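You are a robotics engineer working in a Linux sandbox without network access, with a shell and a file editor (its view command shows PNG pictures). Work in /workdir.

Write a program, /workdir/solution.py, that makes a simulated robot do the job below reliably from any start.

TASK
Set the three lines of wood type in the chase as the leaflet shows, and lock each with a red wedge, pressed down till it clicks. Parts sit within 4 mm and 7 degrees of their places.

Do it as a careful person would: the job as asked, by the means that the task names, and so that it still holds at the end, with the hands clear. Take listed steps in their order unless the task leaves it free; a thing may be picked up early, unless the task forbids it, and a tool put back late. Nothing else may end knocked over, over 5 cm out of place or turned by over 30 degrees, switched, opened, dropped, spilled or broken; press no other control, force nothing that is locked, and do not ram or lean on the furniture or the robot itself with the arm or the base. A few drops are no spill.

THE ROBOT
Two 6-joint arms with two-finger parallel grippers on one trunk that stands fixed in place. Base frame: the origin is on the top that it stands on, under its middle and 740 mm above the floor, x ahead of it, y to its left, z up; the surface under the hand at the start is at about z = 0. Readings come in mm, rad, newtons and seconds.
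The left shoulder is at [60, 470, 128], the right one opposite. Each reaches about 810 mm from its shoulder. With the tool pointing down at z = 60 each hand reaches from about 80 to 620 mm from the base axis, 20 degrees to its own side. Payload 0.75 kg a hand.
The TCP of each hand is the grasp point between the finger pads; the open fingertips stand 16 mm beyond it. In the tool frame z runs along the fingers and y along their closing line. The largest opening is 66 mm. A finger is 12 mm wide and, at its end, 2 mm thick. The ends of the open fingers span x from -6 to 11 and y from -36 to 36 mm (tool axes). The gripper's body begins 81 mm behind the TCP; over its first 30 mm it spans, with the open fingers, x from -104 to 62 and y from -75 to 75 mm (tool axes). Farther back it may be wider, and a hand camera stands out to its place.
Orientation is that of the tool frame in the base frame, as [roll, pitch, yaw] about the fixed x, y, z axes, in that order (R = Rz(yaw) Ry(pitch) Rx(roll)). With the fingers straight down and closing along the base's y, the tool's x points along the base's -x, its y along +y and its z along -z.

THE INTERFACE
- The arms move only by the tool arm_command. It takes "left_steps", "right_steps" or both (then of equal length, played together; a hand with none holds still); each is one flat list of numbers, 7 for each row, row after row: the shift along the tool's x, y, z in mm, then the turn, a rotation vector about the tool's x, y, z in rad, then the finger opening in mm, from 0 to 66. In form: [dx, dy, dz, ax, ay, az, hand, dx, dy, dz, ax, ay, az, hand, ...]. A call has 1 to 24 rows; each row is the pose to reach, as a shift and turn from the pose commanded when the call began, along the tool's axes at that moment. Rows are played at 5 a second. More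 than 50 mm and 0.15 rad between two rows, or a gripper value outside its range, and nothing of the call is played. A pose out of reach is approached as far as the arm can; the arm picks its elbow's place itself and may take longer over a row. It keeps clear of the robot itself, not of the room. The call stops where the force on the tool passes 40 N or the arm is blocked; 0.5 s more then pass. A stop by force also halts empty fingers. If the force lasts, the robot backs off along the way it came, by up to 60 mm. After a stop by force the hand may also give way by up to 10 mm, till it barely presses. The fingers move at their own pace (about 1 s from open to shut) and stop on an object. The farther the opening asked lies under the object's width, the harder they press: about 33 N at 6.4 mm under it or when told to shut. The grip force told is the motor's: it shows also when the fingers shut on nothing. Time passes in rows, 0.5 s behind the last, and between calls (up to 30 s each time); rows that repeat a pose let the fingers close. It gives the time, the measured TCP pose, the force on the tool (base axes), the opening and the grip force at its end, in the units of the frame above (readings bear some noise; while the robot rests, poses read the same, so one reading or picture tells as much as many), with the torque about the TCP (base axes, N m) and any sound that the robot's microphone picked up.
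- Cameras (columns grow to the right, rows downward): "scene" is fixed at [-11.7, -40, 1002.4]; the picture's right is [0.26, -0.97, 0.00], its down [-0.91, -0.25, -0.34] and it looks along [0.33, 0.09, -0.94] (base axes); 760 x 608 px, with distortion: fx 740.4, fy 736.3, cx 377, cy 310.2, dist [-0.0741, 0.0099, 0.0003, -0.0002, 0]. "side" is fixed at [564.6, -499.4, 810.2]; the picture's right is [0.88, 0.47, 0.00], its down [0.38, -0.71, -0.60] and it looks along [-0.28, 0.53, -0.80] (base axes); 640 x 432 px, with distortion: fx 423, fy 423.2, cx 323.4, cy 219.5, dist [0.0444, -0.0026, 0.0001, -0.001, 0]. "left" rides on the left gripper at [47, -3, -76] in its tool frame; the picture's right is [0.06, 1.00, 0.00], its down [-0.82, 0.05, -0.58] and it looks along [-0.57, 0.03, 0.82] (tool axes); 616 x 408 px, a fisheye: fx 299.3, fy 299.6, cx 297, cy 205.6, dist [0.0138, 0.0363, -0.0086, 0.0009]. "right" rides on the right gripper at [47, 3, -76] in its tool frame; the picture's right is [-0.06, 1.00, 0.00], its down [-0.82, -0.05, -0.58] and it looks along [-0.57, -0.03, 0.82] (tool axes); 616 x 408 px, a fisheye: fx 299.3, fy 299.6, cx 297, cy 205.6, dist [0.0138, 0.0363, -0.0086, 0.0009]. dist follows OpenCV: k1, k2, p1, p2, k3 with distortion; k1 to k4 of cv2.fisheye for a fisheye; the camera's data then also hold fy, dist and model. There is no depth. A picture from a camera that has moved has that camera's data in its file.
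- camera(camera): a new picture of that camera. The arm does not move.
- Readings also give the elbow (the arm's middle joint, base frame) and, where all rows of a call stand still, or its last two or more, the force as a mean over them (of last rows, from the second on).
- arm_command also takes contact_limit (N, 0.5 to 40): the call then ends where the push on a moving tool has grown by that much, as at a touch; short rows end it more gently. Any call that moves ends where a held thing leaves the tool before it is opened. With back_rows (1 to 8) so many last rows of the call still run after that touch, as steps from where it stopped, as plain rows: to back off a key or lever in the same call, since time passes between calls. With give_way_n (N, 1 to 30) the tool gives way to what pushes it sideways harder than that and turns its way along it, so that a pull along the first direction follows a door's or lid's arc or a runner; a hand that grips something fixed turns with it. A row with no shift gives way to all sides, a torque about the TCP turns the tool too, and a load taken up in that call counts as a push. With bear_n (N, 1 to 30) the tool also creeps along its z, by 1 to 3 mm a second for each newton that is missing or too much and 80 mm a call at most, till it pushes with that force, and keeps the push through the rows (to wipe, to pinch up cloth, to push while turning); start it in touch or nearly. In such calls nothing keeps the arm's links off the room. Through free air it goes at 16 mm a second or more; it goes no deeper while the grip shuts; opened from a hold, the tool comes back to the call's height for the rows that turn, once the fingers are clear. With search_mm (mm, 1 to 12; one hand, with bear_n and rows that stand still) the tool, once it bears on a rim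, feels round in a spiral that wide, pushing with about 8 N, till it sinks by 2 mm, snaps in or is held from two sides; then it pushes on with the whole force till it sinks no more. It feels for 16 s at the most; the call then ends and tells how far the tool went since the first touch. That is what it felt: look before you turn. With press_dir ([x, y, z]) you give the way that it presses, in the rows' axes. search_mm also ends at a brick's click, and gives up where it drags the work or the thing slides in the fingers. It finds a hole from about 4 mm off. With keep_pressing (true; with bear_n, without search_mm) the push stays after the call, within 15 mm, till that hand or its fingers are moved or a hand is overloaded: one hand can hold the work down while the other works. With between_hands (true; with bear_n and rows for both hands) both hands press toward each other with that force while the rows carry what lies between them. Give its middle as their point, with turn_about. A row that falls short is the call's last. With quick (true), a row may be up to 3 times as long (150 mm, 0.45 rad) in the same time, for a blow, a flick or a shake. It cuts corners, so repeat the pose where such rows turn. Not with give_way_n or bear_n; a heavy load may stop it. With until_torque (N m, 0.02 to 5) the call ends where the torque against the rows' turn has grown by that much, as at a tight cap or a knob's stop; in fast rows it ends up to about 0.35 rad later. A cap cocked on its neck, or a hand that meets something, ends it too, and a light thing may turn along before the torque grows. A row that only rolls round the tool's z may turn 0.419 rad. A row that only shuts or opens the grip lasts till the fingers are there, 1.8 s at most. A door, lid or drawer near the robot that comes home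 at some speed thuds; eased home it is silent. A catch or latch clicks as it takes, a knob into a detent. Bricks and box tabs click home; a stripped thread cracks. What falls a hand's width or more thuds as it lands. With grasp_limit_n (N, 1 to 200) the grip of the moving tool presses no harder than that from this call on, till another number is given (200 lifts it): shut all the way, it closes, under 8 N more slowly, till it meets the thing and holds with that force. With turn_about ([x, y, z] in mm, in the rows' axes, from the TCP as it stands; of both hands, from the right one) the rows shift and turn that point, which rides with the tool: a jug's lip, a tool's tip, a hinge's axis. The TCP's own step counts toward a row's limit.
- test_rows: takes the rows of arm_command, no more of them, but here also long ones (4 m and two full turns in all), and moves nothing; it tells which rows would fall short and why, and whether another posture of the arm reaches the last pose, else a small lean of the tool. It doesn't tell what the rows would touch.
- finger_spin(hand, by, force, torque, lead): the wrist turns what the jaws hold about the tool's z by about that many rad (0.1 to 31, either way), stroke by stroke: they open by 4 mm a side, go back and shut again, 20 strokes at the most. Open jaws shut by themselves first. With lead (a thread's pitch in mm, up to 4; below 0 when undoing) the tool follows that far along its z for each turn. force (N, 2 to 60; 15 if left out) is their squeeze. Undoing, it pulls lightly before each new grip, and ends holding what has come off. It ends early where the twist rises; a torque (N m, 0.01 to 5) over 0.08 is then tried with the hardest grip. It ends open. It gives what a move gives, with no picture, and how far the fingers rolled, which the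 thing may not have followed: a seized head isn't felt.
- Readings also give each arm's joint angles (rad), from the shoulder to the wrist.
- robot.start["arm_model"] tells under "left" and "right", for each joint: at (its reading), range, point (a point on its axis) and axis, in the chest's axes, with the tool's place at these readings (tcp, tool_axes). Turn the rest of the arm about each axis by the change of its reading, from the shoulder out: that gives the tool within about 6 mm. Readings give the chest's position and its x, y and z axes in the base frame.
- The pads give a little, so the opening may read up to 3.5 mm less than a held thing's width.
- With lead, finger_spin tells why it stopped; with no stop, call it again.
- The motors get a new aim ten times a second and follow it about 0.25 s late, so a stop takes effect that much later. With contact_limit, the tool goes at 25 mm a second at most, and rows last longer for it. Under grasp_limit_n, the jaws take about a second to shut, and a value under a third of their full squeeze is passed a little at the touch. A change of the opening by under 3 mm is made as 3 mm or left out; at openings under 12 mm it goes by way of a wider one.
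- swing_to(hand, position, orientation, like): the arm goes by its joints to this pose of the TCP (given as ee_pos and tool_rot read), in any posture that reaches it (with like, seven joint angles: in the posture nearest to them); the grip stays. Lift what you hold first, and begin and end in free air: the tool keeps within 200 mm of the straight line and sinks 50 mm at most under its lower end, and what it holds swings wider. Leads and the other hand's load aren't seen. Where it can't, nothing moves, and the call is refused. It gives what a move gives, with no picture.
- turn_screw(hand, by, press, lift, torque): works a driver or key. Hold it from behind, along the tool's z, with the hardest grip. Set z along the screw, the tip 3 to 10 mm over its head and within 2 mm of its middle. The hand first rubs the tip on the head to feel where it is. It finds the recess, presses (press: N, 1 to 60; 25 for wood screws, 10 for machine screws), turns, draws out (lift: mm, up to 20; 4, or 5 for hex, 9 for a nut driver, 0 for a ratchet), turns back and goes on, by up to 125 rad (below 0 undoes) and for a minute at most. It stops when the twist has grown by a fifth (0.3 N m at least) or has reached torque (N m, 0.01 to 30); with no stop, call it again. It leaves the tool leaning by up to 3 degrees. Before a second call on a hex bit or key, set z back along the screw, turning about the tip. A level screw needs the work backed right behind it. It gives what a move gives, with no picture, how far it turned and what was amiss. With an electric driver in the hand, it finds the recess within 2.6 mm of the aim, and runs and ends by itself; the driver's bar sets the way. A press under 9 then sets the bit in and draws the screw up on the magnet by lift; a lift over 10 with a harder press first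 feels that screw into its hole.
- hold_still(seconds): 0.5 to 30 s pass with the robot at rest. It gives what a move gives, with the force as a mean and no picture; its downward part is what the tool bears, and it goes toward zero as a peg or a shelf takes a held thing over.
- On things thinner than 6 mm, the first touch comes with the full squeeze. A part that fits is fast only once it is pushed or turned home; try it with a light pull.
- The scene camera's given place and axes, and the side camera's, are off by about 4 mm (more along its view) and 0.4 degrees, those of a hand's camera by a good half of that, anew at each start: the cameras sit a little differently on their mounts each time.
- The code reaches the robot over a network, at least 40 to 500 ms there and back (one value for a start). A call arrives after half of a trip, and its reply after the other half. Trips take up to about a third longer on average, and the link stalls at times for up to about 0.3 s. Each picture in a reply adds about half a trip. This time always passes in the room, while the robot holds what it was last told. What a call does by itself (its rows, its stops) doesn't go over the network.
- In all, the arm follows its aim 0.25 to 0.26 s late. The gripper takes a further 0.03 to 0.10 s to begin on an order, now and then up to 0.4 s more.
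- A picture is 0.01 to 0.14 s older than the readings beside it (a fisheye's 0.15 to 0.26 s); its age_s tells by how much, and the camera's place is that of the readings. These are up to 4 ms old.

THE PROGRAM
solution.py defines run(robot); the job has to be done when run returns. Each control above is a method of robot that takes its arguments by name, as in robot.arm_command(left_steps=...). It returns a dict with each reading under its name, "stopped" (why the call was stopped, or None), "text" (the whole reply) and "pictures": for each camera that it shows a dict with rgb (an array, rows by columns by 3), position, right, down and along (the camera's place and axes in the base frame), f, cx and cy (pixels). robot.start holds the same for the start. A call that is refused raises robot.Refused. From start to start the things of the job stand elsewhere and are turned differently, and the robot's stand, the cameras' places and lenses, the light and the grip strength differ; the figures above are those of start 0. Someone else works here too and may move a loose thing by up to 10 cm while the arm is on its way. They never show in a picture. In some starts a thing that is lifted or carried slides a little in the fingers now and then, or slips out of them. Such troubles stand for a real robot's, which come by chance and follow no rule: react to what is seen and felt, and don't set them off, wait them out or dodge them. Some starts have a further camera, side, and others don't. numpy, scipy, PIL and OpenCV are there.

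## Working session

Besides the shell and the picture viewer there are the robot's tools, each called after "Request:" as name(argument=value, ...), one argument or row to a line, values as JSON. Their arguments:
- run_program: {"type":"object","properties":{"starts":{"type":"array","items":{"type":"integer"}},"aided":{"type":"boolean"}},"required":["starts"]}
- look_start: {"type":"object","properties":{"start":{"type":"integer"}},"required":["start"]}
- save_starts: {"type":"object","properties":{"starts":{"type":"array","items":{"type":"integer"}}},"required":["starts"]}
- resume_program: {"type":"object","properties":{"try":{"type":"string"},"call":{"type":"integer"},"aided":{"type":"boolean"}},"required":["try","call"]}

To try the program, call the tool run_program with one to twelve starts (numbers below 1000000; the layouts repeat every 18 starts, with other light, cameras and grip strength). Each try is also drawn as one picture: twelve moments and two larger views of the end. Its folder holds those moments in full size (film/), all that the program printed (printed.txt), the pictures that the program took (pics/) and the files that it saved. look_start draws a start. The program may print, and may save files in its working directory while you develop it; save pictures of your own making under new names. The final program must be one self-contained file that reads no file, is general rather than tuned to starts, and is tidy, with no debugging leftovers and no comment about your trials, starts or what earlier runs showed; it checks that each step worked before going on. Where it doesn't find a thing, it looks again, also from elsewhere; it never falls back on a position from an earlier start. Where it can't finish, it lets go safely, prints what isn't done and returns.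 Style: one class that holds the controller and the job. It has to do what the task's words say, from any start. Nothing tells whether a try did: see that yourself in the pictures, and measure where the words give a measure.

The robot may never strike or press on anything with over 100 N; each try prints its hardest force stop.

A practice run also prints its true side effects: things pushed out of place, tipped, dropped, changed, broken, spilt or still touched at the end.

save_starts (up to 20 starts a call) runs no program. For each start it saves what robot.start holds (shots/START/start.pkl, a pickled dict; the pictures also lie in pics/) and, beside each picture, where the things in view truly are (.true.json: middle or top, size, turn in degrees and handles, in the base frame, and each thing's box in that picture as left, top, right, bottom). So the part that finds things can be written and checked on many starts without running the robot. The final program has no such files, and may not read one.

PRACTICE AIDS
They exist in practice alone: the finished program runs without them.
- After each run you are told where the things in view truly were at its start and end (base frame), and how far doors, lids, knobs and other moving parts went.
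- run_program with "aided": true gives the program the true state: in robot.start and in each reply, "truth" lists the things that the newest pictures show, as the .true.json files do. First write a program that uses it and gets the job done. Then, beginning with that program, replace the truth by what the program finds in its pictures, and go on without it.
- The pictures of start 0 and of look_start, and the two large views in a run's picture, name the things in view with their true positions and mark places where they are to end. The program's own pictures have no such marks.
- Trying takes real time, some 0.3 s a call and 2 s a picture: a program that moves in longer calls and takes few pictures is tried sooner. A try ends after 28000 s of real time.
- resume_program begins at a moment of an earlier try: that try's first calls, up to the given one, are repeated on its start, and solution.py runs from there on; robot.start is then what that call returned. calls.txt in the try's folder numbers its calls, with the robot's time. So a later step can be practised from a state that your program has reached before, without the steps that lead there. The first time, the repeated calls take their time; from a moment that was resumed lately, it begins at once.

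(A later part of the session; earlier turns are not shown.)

Request:
run_program(
  starts=[108,109,112,113],
  aided=false,
)

```text
start 108: the program ran to its end; ended at 351 s after 165 calls; force stops 14, the hardest at 52 N; side effects: type T1 is still touched; picture: runs/013_start108/film.png
truly, at the start (base frame, mm): type chase middle [276.0, 37.0, 7.0], turned 164.0 degrees; letter t block middle [456.0, -178.0, 18.0], turned -80.0 degrees; letter e block middle [414.0, 253.0, 18.0], turned 174.0 degrees; letter a block middle [294.0, -324.0, 18.0], turned 56.0 degrees; letter r block middle [425.0, 329.0, 18.0], turned -155.0 degrees; leaf ornament middle [303.0, 314.0, 18.0], turned 90.0 degrees; flower ornament middle [317.0, -216.0, 18.0], turned -174.0 degrees; letter g block middle [361.0, 224.0, 18.0], turned 120.0 degrees; letter l block middle [510.0, 321.0, 12.0], turned 173.0 degrees; letter u block middle [277.0, -140.0, 18.0], turned 159.0 degrees; letter e block middle [415.0, -250.0, 18.0], turned -5.0 degrees; letter c block middle [434.0, -309.0, 18.0], turned -84.0 degrees; letter r block middle [388.0, -191.0, 18.0], turned -178.0 degrees; letter e block middle [299.0, 203.0, 18.0], turned 171.0 degrees; letter a block middle [456.0, 265.0, 18.0], turned 108.0 degrees; letter t block middle [356.0, 266.0, 18.0], turned -89.0 degrees
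truly, at the end (base frame, mm): type chase middle [276.0, 38.0, 7.0], turned 164.0 degrees; letter t block middle [194.0, 417.0, 197.0], turned 4.0 degrees; letter e block middle [414.0, 253.0, 18.0], turned 174.0 degrees; letter a block middle [294.0, -324.0, 18.0], turned 56.0 degrees; letter r block middle [425.0, 329.0, 18.0], turned -155.0 degrees; leaf ornament middle [303.0, 314.0, 18.0], turned 90.0 degrees; flower ornament middle [317.0, -216.0, 18.0], turned -174.0 degrees; letter g block middle [361.0, 224.0, 18.0], turned 120.0 degrees; letter l block middle [510.0, 321.0, 12.0], turned 173.0 degrees; letter u block middle [277.0, -140.0, 18.0], turned 159.0 degrees; letter e block middle [415.0, -250.0, 18.0], turned -5.0 degrees; letter c block middle [434.0, -309.0, 18.0], turned -84.0 degrees; letter r block middle [388.0, -191.0, 18.0], turned -178.0 degrees; letter e block middle [299.0, 203.0, 18.0], turned 171.0 degrees; letter a block middle [456.0, 265.0, 18.0], turned 108.0 degrees; letter t block middle [356.0, 266.0, 18.0], turned -89.0 degrees
Stopped: the T of line 1 could not be set: the left arm was held up: stopped in row 6 (left hand): the force on the tool passed its limit at 40 N (the readings are from after the stop); the commanded pose is now the measured one
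While withdrawing: the left arm was held up: stopped in row 6 (left hand): the force on the tool passed its limit at 44 N (the readings are from after the stop); the commanded pose is now the measured one
While withdrawing: the left arm was held up: stopped in row 6 (left hand): the force on the tool passed its limit at 40 N (the readings are from after the stop); the commanded pose is now the measured one
Not done: the T of line 1.
Not done: the E of line 1.
Not done: the A of line 1.
Not done: the R of line 1.
Not done: the leaf of line 1.
Not done: the flower of line 2.
Not done: the G of line 2.
Not done: the L of line 2.
Not done: the U of line 2.
Not done: the E of line 2.
Not done: the C of line 3.
Not done: the R of line 3.
Not done: the E of line 3.
Not done: the A of line 3.
Not done: the T of line 3.
Not done: the E of line 3.
Not done: the wedge of line 1.
Not done: the wedge of line 2.
Not done: the wedge of line 3.
[165 350s] END done 0 cpu 47 troubles 16

start 109: the program ran to its end; ended at 1354 s after 414 calls; force stops 2, the hardest at 40 N; side effects: none; picture: runs/013_start109/film.png
truly, at the start (base frame, mm): type chase middle [389.0, 11.0, 7.0], turned 2.0 degrees; letter t block middle [296.0, -136.0, 18.0], turned -18.0 degrees; letter e block middle [451.0, 382.0, 18.0], turned -25.0 degrees; letter a block middle [432.0, -181.0, 18.0], turned 175.0 degrees; letter r block middle [360.0, 386.0, 18.0], turned -81.0 degrees; leaf ornament middle [298.0, 378.0, 18.0], turned -92.0 degrees; flower ornament middle [380.0, -292.0, 18.0], turned -55.0 degrees; letter g block middle [431.0, 275.0, 18.0], turned -6.0 degrees; letter l block middle [278.0, 269.0, 18.0], turned -89.0 degrees; letter u block middle [433.0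, -139.0, 18.0], turned -93.0 degrees; letter e block middle [435.0, -255.0, 18.0], turned -84.0 degrees; letter c block middle [439.0, -318.0, 18.0], turned -70.0 degrees; letter r block middle [285.0, -305.0, 18.0], turned 19.0 degrees; letter e block middle [236.0, 149.0, 12.0], turned -96.0 degrees; letter a block middle [267.0, 219.0, 18.0], turned 108.0 degrees; letter t block middle [389.0, 254.0, 18.0], turned -155.0 degrees
truly, at the end (base frame, mm): type chase middle [386.0, -13.0, 7.0], turned 14.0 degrees; letter t block middle [293.0, -225.0, 18.0], turned -1.0 degrees; letter e block middle [451.0, 382.0, 18.0], turned -25.0 degrees; letter a block middle [441.0, -220.0, 18.0], turned -179.0 degrees; letter r block middle [360.0, 386.0, 18.0], turned -81.0 degrees; leaf ornament middle [298.0, 378.0, 18.0], turned -92.0 degrees; flower ornament middle [401.0, -336.0, 18.0], turned -48.0 degrees; letter g block middle [431.0, 275.0, 18.0], turned -6.0 degrees; letter l block middle [278.0, 269.0, 18.0], turned -89.0 degrees; letter u block middle [437.0, -178.0, 18.0], turned -87.0 degrees; letter e block middle [452.0, -293.0, 18.0], turned -78.0 degrees; letter c block middle [463.0, -355.0, 18.0], turned -64.0 degrees; letter r block middle [308.0, -359.0, 18.0], turned 25.0 degrees; letter e block middle [236.0, 149.0, 12.0], turned -96.0 degrees; letter a block middle [267.0, 219.0, 18.0], turned 108.0 degrees; letter t block middle [494.0, 46.0, 12.0], turned 1.0 degrees
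Stopped: the T of line 1 could not be set: the left arm was held up: stopped in row 18 (left hand): the force on the tool passed its limit at 40 N (the readings are from after the stop); the commanded pose is now the measured one
Not done: the T of line 1.
Not done: the E of line 1.
Not done: the A of line 1.
Not done: the R of line 1.
Not done: the leaf of line 1.
Not done: the flower of line 2.
Not done: the G of line 2.
Not done: the L of line 2.
Not done: the U of line 2.
Not done: the E of line 2.
Not done: the C of line 3.
Not done: the R of line 3.
Not done: the E of line 3.
Not done: the A of line 3.
Not done: the T of line 3.
Not done: the E of line 3.
Not done: the wedge of line 1.
Not done: the wedge of line 2.
Not done: the wedge of line 3.
[414 1354s] END done 0 cpu 621 troubles 14

start 112: the program ran to its end; ended at 1526 s after 670 calls; force stops 0; side effects: none; picture: runs/013_start112/film.png
truly, at the start (base frame, mm): type chase middle [375.0, 20.0, 7.0], turned -81.0 degrees; letter t block middle [253.0, -324.0, 18.0], turned 152.0 degrees; letter e block middle [349.0, 364.0, 18.0], turned -44.0 degrees; letter a block middle [426.0, -333.0, 18.0], turned 151.0 degrees; letter r block middle [399.0, 334.0, 18.0], turned -175.0 degrees; leaf ornament middle [288.0, 380.0, 18.0], turned -5.0 degrees; flower ornament middle [346.0, -257.0, 18.0], turned 6.0 degrees; letter g block middle [506.0, 288.0, 12.0], turned 7.0 degrees; letter l block middle [289.0, 214.0, 18.0], turned 127.0 degrees; letter u block middle [274.0, -262.0, 18.0], turned -136.0 degrees; letter e block middle [422.0, -260.0, 18.0], turned -87.0 degrees; letter c block middle [410.0, -157.0, 18.0], turned -48.0 degrees; letter r block middle [280.0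, -136.0, 18.0], turned -89.0 degrees; letter e block middle [313.0, 265.0, 18.0], turned 165.0 degrees; letter a block middle [452.0, 261.0, 18.0], turned 130.0 degrees; letter t block middle [460.0, 357.0, 18.0], turned 1.0 degrees
truly, at the end (base frame, mm): type chase middle [375.0, 20.0, 7.0], turned -81.0 degrees; letter t block middle [435.0, -35.0, 17.0], turned -81.0 degrees; letter e block middle [368.0, 66.0, 17.0], turned -81.0 degrees; letter a block middle [428.0, 8.0, 17.0], turned -81.0 degrees; letter r block middle [424.0, 30.0, 17.0], turned -81.0 degrees; leaf ornament middle [419.0, 63.0, 17.0], turned -81.0 degrees; flower ornament middle [384.0, -32.0, 17.0], turned 99.0 degrees; letter g block middle [379.0, 1.0, 17.0], turned -81.0 degrees; letter l block middle [375.0, 22.0, 17.0], turned -81.0 degrees; letter u block middle [371.0, 44.0, 17.0], turned -81.0 degrees; letter e block middle [431.0, -13.0, 17.0], turned -81.0 degrees; letter c block middle [337.0, -51.0, 17.0], turned -81.0 degrees; letter r block middle [334.0, -29.0, 17.0], turned -81.0 degrees; letter e block middle [320.0, 58.0, 17.0], turned -80.0 degrees; letter a block middle [327.0, 14.0, 17.0], turned -81.0 degrees; letter t block middle [323.0, 36.0, 17.0], turned -81.0 degrees
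Stopped: the wedge of line 3 could not be set: the wedge is not where it was
Not done: the wedge of line 3.
[670 1526s] END done 18 cpu 208 troubles 20

start 113: the program ran to its end; ended at 864 s after 369 calls; force stops 0; side effects: type R1 is still touched; picture: runs/013_start113/film.png
truly, at the start (base frame, mm): type chase middle [364.0, -56.0, 7.0], turned 176.0 degrees; letter t block middle [373.0, -283.0, 18.0], turned -75.0 degrees; letter e block middle [461.0, 251.0, 18.0], turned 70.0 degrees; letter a block middle [304.0, -342.0, 18.0], turned 148.0 degrees; letter r block middle [299.0, 221.0, 18.0], turned -42.0 degrees; leaf ornament middle [288.0, 279.0, 18.0], turned -5.0 degrees; flower ornament middle [289.0, -294.0, 18.0], turned -1.0 degrees; letter g block middle [384.0, 180.0, 18.0], turned -69.0 degrees; letter l block middle [328.0, 167.0, 18.0], turned -143.0 degrees; letter u block middle [433.0, -239.0, 18.0], turned -94.0 degrees; letter e block middle [300.0, -411.0, 18.0], turned 168.0 degrees; letter c block middle [432.0, -351.0, 18.0], turned -118.0 degrees; letter r block middle [303.0, -239.0, 18.0], turned 170.0 degrees; letter e block middle [261.0, 92.0, 18.0], turned 163.0 degrees; letter a block middle [431.0, 167.0, 18.0], turned -99.0 degrees; letter t block middle [303.0, 112.0, 18.0], turned -90.0 degrees
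truly, at the end (base frame, mm): type chase middle [364.0, -56.0, 7.0], turned 176.0 degrees; letter t block middle [297.0, -100.0, 17.0], turned 176.0 degrees; letter e block middle [461.0, 251.0, 18.0], turned 70.0 degrees; letter a block middle [341.0, -104.0, 17.0], turned 176.0 degrees; letter r block middle [200.0, 415.0, 247.0], turned -3.0 degrees; leaf ornament middle [397.0, -107.0, 17.0], turned 176.0 degrees; flower ornament middle [312.0, -52.0, 17.0], turned 176.0 degrees; letter g block middle [345.0, -55.0, 17.0], turned 176.0 degrees; letter l block middle [367.0, -57.0, 17.0], turned 176.0 degrees; letter u block middle [389.0, -57.0, 17.0], turned 176.0 degrees; letter e block middle [411.0, -59.0, 17.0], turned 177.0 degrees; letter c block middle [304.0, -3.0, 17.0], turned 176.0 degrees; letter r block middle [363.0, -106.0, 17.0], turned 176.0 degrees; letter e block middle [261.0, 92.0, 18.0], turned 163.0 degrees; letter a block middle [431.0, 167.0, 18.0], turned -99.0 degrees; letter t block middle [303.0, 112.0, 18.0], turned -90.0 degrees
Stopped: the R of line 3 could not be set: a spot is no longer free
While withdrawing: a spot is no longer free
While withdrawing: a spot is no longer free
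Not done: the R of line 3.
Not done: the E of line 3.
Not done: the A of line 3.
Not done: the T of line 3.
Not done: the E of line 3.
Not done: the wedge of line 1.
Not done: the wedge of line 2.
Not done: the wedge of line 3.
[369 864s] END done 11 cpu 126 troubles 21
```

```bash
cd /workdir && wc -l parts/*.py && ls runs
```

```text
  545 parts/a_head.py
 1029 parts/b_class.py
   96 parts/z_dev.py
 1670 total
002_start1
003_start0
004_start1
004_start2
005_start0
005_start3
005_start4
005_start9
006_start3
007_start2
007_start3
008_start2
008_start3
009_start2
010_start2
011_start2
012_start3
013_start108
013_start109
013_start112
013_start113
```

```bash
cd /workdir && cat parts/a_head.py
```

```text
"""Sets three lines of wood type in a chase and locks each line with a wedge.

One Kalman filter holds the errors of the arms and cameras and the pose of every part. Each picture
updates it from the letter faces, the chase's edges, the wedges' outlines and the fingertips.
Lengths are in mm, angles in rad, and poses are 4 x 4 matrices.
"""
import itertools
from types import SimpleNamespace as Record

import cv2
import numpy as np
from numpy.linalg import inv, norm
from scipy.linalg import block_diag
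from scipy.ndimage import gaussian_filter1d
from scipy.optimize import least_squares
from scipy.spatial.transform import Rotation

X, Y, Z = 0, 1, 2
EYE = np.eye(4)

# The leaflet: each line from the closed end of its channel to the red end.
LINES = (("T", "E", "A", "R", "leaf"), ("flower", "G", "L", "U", "E"), ("C", "R", "E", "A", "T", "E"))
GLYPHS = ("T", "E", "A", "R", "G", "L", "U", "C", "F", "P", "leaf", "flower")
FACE, RELIEF = 10.75, 1.5       # the raised letter: its mean height over the block's middle, and its depth
WEDGE = (16.0, 29.5, 20.5)
WEDGE_TIP, WEDGE_TAPER = 9.1, 7.6

# The chase. Its x axis points from the red end to the closed end.
PITCH, HALF_WIDTH, HALF_LENGTH, FLOOR, WALL, RED_FROM = 49.3, 15.74, 75.08, 5.0, 14.0, -59.1
OUTER, OUTER_TOP, CHAMFER = (87.0, 77.0), 12.0, (1.6, 2.0)
BOARD = 6.0                     # thickness of the boards that the parts lie on
SKYLINE = 30.0                  # height of the tallest part
LEAFLET_FOOT, LEAFLET_SLOPE, LEAFLET_HALF = 500.0, 0.72, 330.0

# The robot.
UPPER_ARM, FOREARM, HAND = 305.94, 300.0, 200.0
JOINT_LOW = np.array([-1.31, -1.45, 0.33, -2.7, 0.35, -2.8])
JOINT_HIGH = np.array([1.31, 1.33, 2.75, 2.7, 2.1, 2.8])
TIP, PAD, WIDE = 16.0, 3.0, 66.0
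TIP_CORNERS = np.array([[-2.0, 0, TIP], [8.0, 0, TIP]])
BODY_LOW, BODY_HIGH = np.array([-104.0, -75, -160]), np.array([62.0, 75, -81])
BODY_CORNERS = np.array(list(itertools.product(*zip(BODY_LOW, BODY_HIGH)))
                        + list(itertools.product((-45, 45), (-45, 45), (-240,))))

# Colour contrasts on which edges are looked for.
BRIGHT_FLOOR, OUTSIDE, RED_FLOOR, RED_TINT, RED_AMOUNT, NOT_FINGER = range(6)


# ---------------------------------------------------------------------------------------- geometry

def pose(turn, place):
    result = np.eye(4)
    result[:3, :3], result[:3, 3] = turn, place
    return result


def shift(x, y, z):
    return pose(EYE[:3, :3], (x, y, z))


def spin(axis, angle):
    i, j = (axis + 1) % 3, (axis + 2) % 3
    result = np.eye(4)
    result[i, i] = result[j, j] = np.cos(angle)
    result[j, i], result[i, j] = np.sin(angle), -np.sin(angle)
    return result


def flat(x, y, z, yaw):
    return shift(x, y, z) @ spin(Z, yaw)


def nudge(twist):
    """The pose for a shift and a rotation vector."""
    return pose(cv2.Rodrigues(np.array(twist[3:], float))[0], twist[:3])


def twist_of(frame):
    return np.r_[frame[:3, 3], Rotation.from_matrix(frame[:3, :3]).as_rotvec()]


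def apply(frame, points):
    return np.asarray(points, float) @ frame[:3, :3].T + frame[:3, 3]


def adjoint(frame):
    result = np.zeros((6, 6))
    result[:3, :3] = result[3:, 3:] = frame[:3, :3]
    result[:3, 3:] = np.cross(frame[:3, 3], frame[:3, :3].T).T
    return result


def unit(vectors):
    return vectors / (norm(vectors, axis=-1, keepdims=True) + 1e-12)


def raised(frame, height):
    return shift(0, 0, height) @ frame


def heading(frame):
    """The yaw of a part, taken from its y axis, which stays level when the part is rolled over."""
    return np.arctan2(-frame[X, Y], frame[Y, Y])


def size_of(kind):
    return np.array(WEDGE if kind == "wedge" else (22.0 if len(kind) == 1 else 44.0, 30.0, 23.0))


def corners_of(kind):
    if kind != "wedge":
        return np.array(list(itertools.product((-0.5, 0.5), repeat=3))) * size_of(kind)
    thick, long, high = np.array(WEDGE) / 2
    profile = ((thick, high), (thick, WEDGE_TAPER - high), (WEDGE_TIP / 2, -high))
    return np.array([(side * x, y, z) for side in (-1, 1) for y in (-long, long) for x, z in profile])


def underside(kind, frame):
    return apply(frame, corners_of(kind))[:, Z].min()


def resting(kind, frame, level):
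    """The pose moved up or down till the part stands on that level."""
    return raised(frame, level - underside(kind, frame))


# ---------------------------------------------------------------------------------------- the arms

def forward(q):
    """The tool's pose from the shoulder."""
    wrist = spin(Z, q[0]) @ spin(Y, q[1]) @ shift(0, 0, UPPER_ARM) @ spin(Y, q[2]) @ shift(0, 0, FOREARM)
    return wrist @ spin(Z, q[3]) @ spin(Y, q[4]) @ spin(Z, q[5]) @ shift(0, 0, HAND)


def inverse(tool, least_bend=0.0):
    """The joint angles for a pose; one that is too far is approached with the elbow at least_bend."""
    x, y, z = tool[:3, 3] - HAND * tool[:3, Z]
    cosine = (x * x + y * y + z * z - UPPER_ARM ** 2 - FOREARM ** 2) / (2 * UPPER_ARM * FOREARM)
    bend = max(np.arccos(np.clip(cosine, -1, 1)), least_bend)
    swing = np.arctan2(y, x)
    lift = np.arctan2(np.hypot(x, y), z) - np.arctan2(FOREARM * np.sin(bend), UPPER_ARM + FOREARM * np.cos(bend))
    rest = (spin(Z, swing) @ spin(Y, lift + bend)).T @ tool
    return np.array([swing, lift, bend, np.arctan2(rest[1, 2], rest[0, 2]),
                     np.arccos(np.clip(rest[2, 2], -1, 1)), np.arctan2(rest[2, 1], -rest[2, 0])])


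def levers(q):
    """How far the upper arm, the forearm and the hand each stand out sideways, in metres."""
    return np.array([UPPER_ARM * np.sin(q[1]), FOREARM * np.sin(q[1] + q[2]),
                     HAND * np.sin(q[1] + q[2] + q[4]) * np.cos(q[3])]) / 1000


def joint_errors(q):
    """The matrix that maps 6 offsets, 6 gains and 3 sags under gravity to the joints' true errors."""
    sag = np.zeros((6, 3))
    sag[[4, 2, 1], [0, 1, 2]] = np.cumsum(levers(q)[::-1] * (2.9, 15.7, 26.5))
    return np.c_[np.eye(6), np.diag(q - (0, 0.6, 1.1, 0, 1.4, 0)), sag]


def friction(q):
    """Middle and half width of the band in which a joint's command lies without moving the joint."""
    upper, fore, hand = levers(q)
    load = upper + 0.45 * fore - 0.3
    return (np.array([0, -4.5 - 47 * load, 7.5 - 42.6 * fore, 0, -4.7 * hand, 0]) / 1000,
            np.array([2.6, max(19 + 40 * load, 8), 7.1, 1.9, 2.8, 3.1]) / 1000)


def hand_depth(points, opening):
    """How deep points in the tool frame lie in the fingers or the gripper's body; below 0 outside."""
    x, y, back = points[:, X], abs(points[:, Y]) - opening / 2, TIP - points[:, Z]
    finger = np.min([back, 100 - back, y, 1.8 + 0.45 * back - y, x + 2 + 0.37 * back, 8 + 0.2 * back - x], axis=0)
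    return np.maximum(finger, np.minimum(points - BODY_LOW, BODY_HIGH - points).min(axis=1))


def room_depth(tool):
    """How far the gripper's body reaches into the table, the leaflet, the mast or what lies at the sides."""
    x, y, z = apply(tool, BODY_CORNERS).T
    table = np.where(abs(y) > 450, 45, BOARD + 6) - z
    leaflet = np.minimum((x - LEAFLET_FOOT - LEAFLET_SLOPE * z) * 0.8, LEAFLET_HALF - abs(y))
    mast = apply(inv(tool), [(0, 0, height) for height in range(0, 420, 30)])
    beside_mast = norm(mast - np.clip(mast, BODY_LOW - (0, 0, 80), BODY_HIGH + (0, 0, 40)), axis=1)
    return max(table.max(), leaflet.max(), 60 - beside_mast.min())


# ---------------------------------------------------------------------------------------- pictures

def make_view(picture):
    image = np.asarray(picture["rgb"], np.float32)
    focal, centre = np.array([picture["f"], picture.get("fy", picture["f"])]), (picture["cx"], picture["cy"])
    axes = Rotation.from_matrix(np.array([picture["right"], picture["down"], picture["along"]]).T)
    red, green, blue = np.moveaxis(image, -1, 0)
    view = Record(image=image, wood=np.log(red + 10) + (red - blue) / (red + blue + 20),
                  focal=focal, centre=np.array(centre),
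                  dist=np.array(picture.get("dist", np.zeros(5)), float), fisheye=picture.get("model") == "fisheye",
                  stated=pose(axes.as_matrix(), picture["position"]), blind=np.zeros(image.shape[:2], np.uint8))
    if view.fisheye:
        rows, columns = np.indices(view.blind.shape)
        view.blind[np.hypot(columns - centre[0], rows - centre[1]) > 1.1 * focal[0]] = 1
    return view


def project(view, frame, points):
    """The pixels of points that are given in a frame whose pose is seen from the camera."""
    points, k = apply(frame, points), view.dist
    if view.fisheye:
        radius = np.hypot(points[..., 0], points[..., 1]) + 1e-9
        angle = np.minimum(np.arctan2(radius, points[..., 2]), 1.5)
        bent = angle * np.polyval([k[3], k[2], k[1], k[0], 1], angle ** 2)
        return points[..., :2] * (bent / radius)[..., None] * view.focal + view.centre
    x, y = points[..., 0] / points[..., 2], points[..., 1] / points[..., 2]
    square = x * x + y * y
    gain = np.polyval([k[4], k[1], k[0], 1], square)
    return np.stack([x * gain + 2 * k[2] * x * y + k[3] * (square + 2 * x * x),
                     y * gain + k[2] * (square + 2 * y * y) + 2 * k[3] * x * y], -1) * view.focal + view.centre


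def unproject(view, camera, pixels, height):
    """The points at that height which the pixels show."""
    lens = np.array([[view.focal[0], 0, view.centre[0]], [0, view.focal[1], view.centre[1]], [0, 0, 1]])
    undistort = cv2.fisheye.undistortPoints if view.fisheye else cv2.undistortPoints
    rays = undistort(np.array(pixels, float).reshape(-1, 1, 2), lens, view.dist)[:, 0]
    rays = np.c_[rays, np.ones(len(rays))] @ camera[:3, :3].T
    return camera[:3, 3] + rays * ((height - camera[Z, 3]) / np.minimum(rays[:, Z], -1e-3))[:, None]


def sample(image, pixels):
    grid = pixels.reshape(len(pixels), -1, 2).astype(np.float32)
    values = cv2.remap(image, grid, None, cv2.INTER_LINEAR, borderMode=cv2.BORDER_REPLICATE)
    return values.reshape(pixels.shape[:-1] + image.shape[2:])


def is_blind(view, pixels):
    grid = pixels.reshape(len(pixels), -1, 2).astype(np.float32)
    return cv2.remap(view.blind, grid, None, cv2.INTER_NEAREST, borderValue=1).reshape(pixels.shape[:-1]) > 0


def raster(width, height, density):
    """Points of a rectangle in the xy plane, row by row, as in a picture taken from above."""
    x, y = np.meshgrid((np.arange(round(width * density)) + 0.5) / density - width / 2,
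                       height / 2 - (np.arange(round(height * density)) + 0.5) / density)
    return np.stack([x, y, 0 * x], -1)


def pixels_per_mm(view, frame):
    pixels = project(view, frame, [(0, 0, 0), (1, 0, 0), (0, 1, 0)])
    return np.sqrt(abs(np.linalg.det(pixels[1:] - pixels[0])))


def contrasts(colours):
    red, green, blue = np.moveaxis(colours, -1, 0)
    total = red + green + blue
    return np.stack([0.3 * green + 0.7 * blue, 1.8 * green - 0.8 * red, red - green,
                     200 * (red - 2 * green + blue) / (total + 20), red - 2 * green + blue, 40 * np.log(total + 30)])


def find_edges(view, frame, edges, reach):
    """Looks across each model edge for a rise in its contrast. Gives which were found, where, and normals."""
    points, along, rising, contrast = edges[:, :3], edges[:, 3:6], edges[:, 6:9], edges[:, 9].astype(int)
    pixels = project(view, frame, points)
    tangents = unit(project(view, frame, points + along) - pixels)
    normals = tangents[:, ::-1] * (1, -1)
    normals *= np.sign(((project(view, frame, points + rising) - pixels) * normals).sum(1))[:, None]
    steps = np.arange(-reach - 2, reach + 2.1, 0.5)
    across = pixels[:, None] + steps[:, None] * normals[:, None]
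    strips = across[:, None] + np.arange(-2, 3)[:, None, None] * tangents[:, None, None]
    rows = np.arange(len(edges))
    all_slopes = 2 * gaussian_filter1d(contrasts(sample(view.image, strips).mean(1)), 1.5, axis=2, order=1)
    slopes = all_slopes[contrast, rows]
    best = slopes[:, 4:-4].argmax(1) + 4
    if contrast[0] == RED_TINT:     # the tint picks the edge, but is biased to its darker side
        slopes = all_slopes[RED_AMOUNT]
        best = np.where(abs(steps - steps[best, None]) <= 1.5, slopes, -np.inf).argmax(1)
    before, peak, after = (slopes[rows, best + step] for step in (-1, 0, 1))
    offsets = steps[best] + 0.25 * (before - after) / np.minimum(before - 2 * peak + after, -1e-6)
    found = (peak >= before) & (peak >= after) & (peak > 2.5)
    found &= (contrast == NOT_FINGER) | ~is_blind(view, across).any(1)
    return found, pixels + offsets[:, None] * normals, normals


def edge_rows(start, end, count, rising, contrast):
    start, end = np.array(start, float), np.array(end, float)
    return [np.r_[start + (end - start) * share, unit(end - start), rising, contrast]
            for share in (np.arange(count) + 0.5) / count]


def chase_edges(eye):
    """The chase's edges that show steeply enough from a point in its frame."""
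    def rim(axis, at, side, top):
        profile = ((at, FLOOR), (at, top - CHAMFER[1]), (at + side * CHAMFER[0], top))
        return min(profile, key=lambda p: side * (p[0] - eye[axis]) / (eye[Z] - p[1]))

    rows = []
    for line, side in itertools.product((-1, 0, 1), (-1, 1)):
        middle = line * PITCH
        y, z = rim(Y, middle + side * HALF_WIDTH, side, OUTER_TOP if line == side else WALL)
        rows += edge_rows((-55, y, z), (68, y, z), 20, (0, -side, 0), BRIGHT_FLOOR)
        x, z = rim(X, side * HALF_LENGTH, side, OUTER_TOP)
        rows += edge_rows((x, middle - 10, z), (x, middle + 10, z), 6, (-side, 0, 0),
                          BRIGHT_FLOOR if side > 0 else RED_FLOOR)
        rows += edge_rows((RED_FROM, middle, FLOOR), (RED_FROM, middle + side * 10, FLOOR), 3, (1, 0, 0), BRIGHT_FLOOR)
    for side in (-1, 1):
        x, y = side * np.array(OUTER)
        z = 0 if side * eye[Y] > OUTER[Y] else OUTER_TOP
        rows += edge_rows((-82, y, z), (82, y, z), 21, (0, side, 0), OUTSIDE)
        z = 0 if side * eye[X] > OUTER[X] else OUTER_TOP
        rows += edge_rows((x, -72, z), (x, 72, z), 21, (side, 0, 0), OUTSIDE)
    rows = np.array(rows)
    return rows[unit(eye - rows[:, :3])[:, Z] > 0.55]


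def finger_edges(opening):
    rows = []
    for side in (-1, 1):
        def at(x, y, z):
            return x, side * (opening / 2 + y), z
        rows += edge_rows(at(-0.5, -0.05, TIP), at(6.5, -0.05, TIP), 4, (0, -side, 0), NOT_FINGER)
        rows += edge_rows(at(-2.7, 0.17, 13.8), at(-15.09, 3.63, -20), 8, (0, -side, 0), NOT_FINGER)
        rows += edge_rows(at(8.2, 2.33, 14.8), at(11.9, 10.7, -4), 8, (1, 0, 0), NOT_FINGER)
    return np.array(rows)


def mask_fingers(view, tool, opening):
    outline = np.array([(8, 0, TIP), (8, 1.8, TIP), (18, 24.5, -35), (20, 140, -35), (-90, 140, -70),
                        (-90, 14, -70), (-33, 8.5, -70), (-2, 0, TIP), (8, 0, TIP)]) + (0, opening / 2, 0)
    outline = np.concatenate([np.linspace(a, b, 8) for a, b in zip(outline, outline[1:])])
    mask = np.zeros_like(view.blind)
    for side in (-1, 1):
        cv2.fillPoly(mask, [project(view, tool, outline * (1, side, 1)).round().astype(np.int32)], 1)
    view.blind |= cv2.dilate(mask, np.ones((5, 5), np.uint8))


def silhouette(view, frame, corners):
    """The corners that bound a convex part in the picture, in turn, and their pixels."""
    pixels = project(view, frame, corners)
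    order = cv2.convexHull(pixels.astype(np.float32), returnPoints=False)[:, 0]
    return corners[order], pixels[order]


def wedge_edges(view, frame):
    corners, pixels = silhouette(view, frame, corners_of("wedge"))
    rows = []
    for i in range(len(corners)):
        start, end = corners[i - 1], corners[i]
        length = norm(pixels[i] - pixels[i - 1])
        if length > 8:
            trim = (end - start) * 2 / length
            rows += edge_rows(start + trim, end - trim, int(length / 6), -unit(start + end), RED_TINT)
    return np.array(rows).reshape(-1, 10)


def red_outlines(view):
    """The outlines of the red patches in a picture, without the pixels next to the fingers or the border."""
    colours = cv2.GaussianBlur(view.image, (0, 0), 0.7)
    red, green, blue = np.moveaxis(colours, -1, 0)
    core = (red > 1.9 * green) & (red > 45) & (green - blue < 0.15 * red)
    mask = ((contrasts(colours)[RED_TINT] > 32) & (view.blind == 0)).astype(np.uint8)
    mask = cv2.morphologyEx(mask, cv2.MORPH_OPEN, np.ones((3, 3), np.uint8))
    near_blind = cv2.dilate(view.blind, np.ones((5, 5), np.uint8), borderValue=1) > 0
    outlines = []
    for contour in cv2.findContours(mask, cv2.RETR_EXTERNAL, cv2.CHAIN_APPROX_NONE)[0]:
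        inside = cv2.drawContours(np.zeros_like(mask), [contour], 0, 1, -1) > 0
        pixels = contour[:, 0]
        free = ~near_blind[pixels[:, 1], pixels[:, 0]]
        if inside.sum() > 60 and core[inside].mean() > 0.4 and free.mean() > 0.8:
            outlines.append(Record(pixels=pixels[free][::2].astype(float), area=inside.sum(),
                                   middle=np.argwhere(inside).mean(0)[::-1]))
    return outlines


def outline_misfit(view, frame, pixels):
    """How far each pixel lies outside the silhouette of a wedge."""
    hull = silhouette(view, frame, corners_of("wedge"))[1]
    normals = unit(hull - np.roll(hull, 1, 0))[:, ::-1] * (1, -1)
    return ((pixels[:, None] - hull) * normals).sum(2).max(1) + 0.5


def shading_misfit(view, frame):
    """How much the light changes across the long faces of a wedge, where the model has no crease."""
    profile, eye, total = corners_of("wedge")[[0, 1, 2, 8, 7, 6]] * (1, 0, 1), inv(frame)[:3, 3], 0
    for start, end in zip(profile, np.roll(profile, 1, 0)):
        along = unit(end - start)
        if np.cross(along, (0, 1, 0)) @ unit(eye - start) > 0.45:
            points = np.linspace(start + 2.2 * along, end - 2.2 * along, 10)[:, None]
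            colours = sample(view.image, project(view, frame, points + np.linspace((0, -10, 0), (0, 10, 0), 12)))
            total += np.ptp(np.log(colours.sum(2).mean(1) + 20))
    return total


def fit_wedge(sightings, middle, yaw):
    """Tries each way that a wedge can rest against its pictures. Gives misfit and pose, the best first."""
    def misfit(values, rest):
        frame = flat(*values[:4]) @ rest
        slips = values[4:].reshape(-1, 2)
        parts = [outline_misfit(view, inv(camera) @ frame, pixels + slip)
                 for (view, camera, pixels), slip in zip(sightings, slips)]
        return np.concatenate(parts + [slips.ravel(), [(values[2] - BOARD / 2) / 2]])

    fits = []
    for turn, roll in ((0, 0), (0, 1), (2, 1), (0, 2), (1, 0), (1, 1), (3, 1)):
        rest = resting("wedge", spin(Y, roll * np.pi / 2), 0)
        start = np.r_[middle[:2], BOARD / 2, yaw + turn * np.pi / 2, np.zeros(2 * len(sightings))]
        fit = least_squares(misfit, start, args=(rest,), loss="soft_l1", x_scale="jac", max_nfev=10)
        frame = flat(*fit.x[:4]) @ rest
        shading = np.mean([shading_misfit(view, inv(camera) @ frame) for view, camera, _ in sightings])
        fits.append((fit.cost / len(fit.fun) + 0.7 * shading, frame))
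    return sorted(fits, key=lambda fit: fit[0])


def draw_glyph(kind, density=8):
    """The raised face of a block, seen from above and so mirrored, as 1 on 0."""
    def arc(x, y, rx, ry, start, end):
        angles = np.radians(np.linspace(start, end, 24))
        return list(zip(x + rx * np.cos(angles), y + ry * np.sin(angles)))

    def fill(points, value=1):
        pixels = np.array(points) * (density, -density) + np.array(image.shape[::-1]) / 2 - 0.5
        cv2.fillPoly(image, [(pixels * 16).round().astype(np.int32)], value, 8, 4)

    def stroke(points, width, value=1):
        points = np.array(points, float)
        side = unit(np.gradient(points, axis=0))[:, ::-1] * (width / 2, -width / 2)
        fill(np.r_[points + side, (points - side)[::-1]], value)

    image = np.zeros((30 * density, int(size_of(kind)[X]) * density), np.uint8)
    stem, bar = [(6, -12), (6, 12)], [(-5.5, 0), (8, 0)]
    head, foot = [(-8, 10), (8, 10)], [(-8, -10), (8, -10)]
    bowl = [(8, 10)] + arc(-0.5, 4.5, 5.5, 5.5, 90, 270) + [(8, -1)]
    letters = {"T": [head, [(0, -12), (0, 12)]], "E": [stem, head, bar, foot], "F": [stem, head, bar],
               "L": [stem, foot], "P": [stem, bowl], "R": [stem, bowl, [(-0.5, -1), (-6, -12)]],
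               "A": [[(-6, -12), (-0.5, 12)], [(6, -12), (0.5, 12)], [(-4, -4.5), (4, -4.5)]],
               "U": [[(-6, 12)] + arc(0, -4, 6, 6, 180, 360) + [(6, 12)]], "C": [arc(0, 0, 6.3, 10, 145, -145)],
               "G": [arc(0, 0, 6.3, 10, 145, -175), [(-8.2, -1.5), (0.6, -1.5)]]}
    if kind == "leaf":
        share = np.linspace(0, 0.999, 40)
        rim = np.c_[33 * share - 19.3, 10.2 * np.sin(np.pi * share ** 1.15) ** 0.72]
        fill(np.r_[rim, rim[::-1] * (1, -1)])
        stroke([(13, 0), (19, 0)], 2)
    elif kind == "flower":
        for x in (-10, 10):
            for angle in np.arange(6) * np.pi / 3:
                fill(arc(x + 5.6 * np.sin(angle), 5.6 * np.cos(angle), 3.3, 3.3, 0, 360))
            fill(arc(x, 0, 5, 5, 0, 360))
            fill(arc(x, 0, 2.4, 2.4, 0, 360), 0)
    else:
        for points in letters[kind]:
            stroke(points, 4.2)
    return image.astype(np.float32)


def glyph_template(kind, density, blur, parallax=(0, 0)):
    """How dark a face looks; parallax is how far its top seems shifted, which bares the letter's walls."""
    face = FACES[kind]
    layers = [cv2.warpAffine(face, np.float32([[1, 0, 8 * share * parallax[X]], [0, 1, -8 * share * parallax[Y]]]),
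                             face.shape[::-1]) for share in (1, 0, -1)]
    dark = 1.3 * np.max(layers, axis=0) - 0.3 * layers[0]
    return cv2.resize(cv2.GaussianBlur(dark, (0, 0), 8 * blur), None, fx=density / 8, fy=density / 8,
                      interpolation=cv2.INTER_AREA)


FACES = {kind: draw_glyph(kind) for kind in GLYPHS}
COARSE_FACES = {kind: -glyph_template(kind, 1, 0.7)[1:-1, 1:-1] for kind in GLYPHS}


def search_glyphs(view, face, kinds, reach, angles):
    """Matches the faces of these kinds round a pose. Gives score, kind and pose of each, the best first."""
    span = int(max(size_of(kind)[X] for kind in kinds))
    grid = raster(span - 2 + 2 * reach, 28 + 2 * reach, 1)
    best = {kind: (-1.0, kind, face) for kind in kinds}
    for angle in angles:
        turned = face @ spin(Z, angle)
        patch = sample(view.wood, project(view, turned, grid))
        for kind in kinds:
            trim = (span - int(size_of(kind)[X])) // 2
            scores = cv2.matchTemplate(patch[:, trim:patch.shape[1] - trim], COARSE_FACES[kind], cv2.TM_CCOEFF_NORMED)
            _, score, _, (column, row) = cv2.minMaxLoc(scores)
            if score > best[kind][0]:
                best[kind] = score, kind, turned @ shift(column - reach, reach - row, 0)
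    return sorted(best.values(), key=lambda match: -match[0])


def align_glyph(view, face, kind):
    """Warps a face onto the picture. Gives the score, four marks on it, their pixels and their weights."""
    width = size_of(kind)[X]
    grid = raster(width, 30, 2)
    eye, scale = inv(face)[:3, 3], pixels_per_mm(view, face)
    parallax = -RELIEF / 2 * eye[:2] / eye[Z]
    used = (abs(grid[..., :2] + parallax) < (width / 2 - 1, 14)).all(-1)
    template = glyph_template(kind, 2, np.hypot(1 / scale, 0.3), parallax)
    dy, dx = np.gradient(template, -0.5, 0.5)
    dxx, dyy = np.gradient(dx, 0.5, axis=1)[used], np.gradient(dy, -0.5, axis=0)[used]
    grid, ink, dx, dy = grid[used], template[used], dx[used], dy[used]
    x, y = grid[:, X], grid[:, Y]
    shading = np.c_[0 * x + 1, x, y, x * x, x * y, y * y]
    basis = np.c_[dx, dx * x, dx * y, dy, dy * x, dy * y, ink, ink * x, ink * y, dxx, dyy, np.hypot(dx, dy), shading]
    solver = inv(basis.T @ basis + np.diag(np.r_[0, 100, 100, 0, 100, 100, np.zeros(12)])) @ basis.T
    warped = face.copy()
    for _ in range(6):
        seen = sample(view.wood, project(view, warped, grid))
        weights = solver @ seen
        contrast = max(-weights[6], 0.05)
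        step = np.clip(weights[:6] / contrast, *np.outer((-1, 1), (1.5, 0.08, 0.08) * 2)).reshape(2, 3)
        warped[:, [3, X, Y]] += warped[:, :2] @ step
    stretch = np.linalg.svd((inv(face) @ warped)[:2, :2], compute_uv=False)
    evened = np.c_[seen, ink] - shading @ np.linalg.lstsq(shading, np.c_[seen, ink], rcond=None)[0]
    score = -np.corrcoef(evened.T)[0, 1] if abs(stretch - 1).max() < 0.22 and contrast > 0.2 else 0.0
    marks = np.array([(8.0, 0, 0), (-8, 0, 0), (0, 8, 0), (0, -8, 0)])
    pixels = project(view, warped, marks)
    to_plane = inv(np.c_[pixels[0] - pixels[1], pixels[2] - pixels[3]] / 16)
    to_warp = np.einsum("im,ak->aimk", np.linalg.pinv(np.c_[np.ones(4), marks[:, :2]]), to_plane).reshape(6, 8)
    noise = np.std(seen - basis @ weights) / contrast * np.hypot(5, 6 / scale) + 0.05
    spread = noise ** 2 * (solver @ solver.T)[:6, :6] + np.diag(np.square((0.15, 0.04, 0.01, 0.15, 0.01, 0.04)))
    return Record(score=score, points=marks + (0, 0, FACE), pixels=pixels,
                  weights=inv(np.linalg.cholesky(spread)) @ to_warp)


def dark_spots(view, plane, width):
    """Places in a plane where something dark lies on wood."""
    grid = raster(width, width, 0.5)
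    pixels = project(view, plane, grid)
    colours = sample(view.image, pixels)
    ground = cv2.morphologyEx(colours, cv2.MORPH_CLOSE, np.ones((11, 11), np.uint8))
    wood = (colours[..., 0] > 1.05 * colours[..., 1]) & (colours[..., 0] > 1.25 * colours[..., 2])
    dark = (colours[..., 0] < 0.65 * ground[..., 0]) & ~is_blind(view, pixels)
    ink, around = (cv2.GaussianBlur(mask.astype(np.float32), (0, 0), 3) for mask in (dark, wood & ~dark))
    peaks = (ink == cv2.dilate(ink, np.ones((7, 7), np.uint8))) & (ink > 0.18) & (around > 0.06)
    return grid[peaks][np.argsort(-ink[peaks])]


def search_chase(view, plane, reach, angles):
    """Matches the chase's pattern of red and brown round a pose. Gives the score and the pose."""
    x, y, _ = np.moveaxis(raster(168, 148, 0.25), -1, 0)
    channel = abs((y + PITCH / 2) % PITCH - PITCH / 2) < HALF_WIDTH
    inside = (abs(x) < HALF_LENGTH) & (abs(y) < PITCH + HALF_WIDTH)
    pattern = cv2.GaussianBlur(np.float32(inside * np.where(channel, x < RED_FROM, 0.45)), (0, 0), 0.7)
    red, green, blue = np.moveaxis(cv2.GaussianBlur(view.image, (0, 0), 1.5), -1, 0)
    redness = (red - green) / (red + green + blue + 30) * (view.blind == 0)
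    grid, best = raster(168 + 2 * reach, 148 + 2 * reach, 0.25), (-1.0, plane)
    for angle in angles:
        turned = plane @ spin(Z, angle)
        scores = cv2.matchTemplate(sample(redness, project(view, turned, grid)), pattern, cv2.TM_CCOEFF_NORMED)
        _, score, _, (column, row) = cv2.minMaxLoc(scores)
        if score > best[0]:
            best = score, turned @ shift(4 * column - reach, reach - 4 * row, 0)
    return best
```

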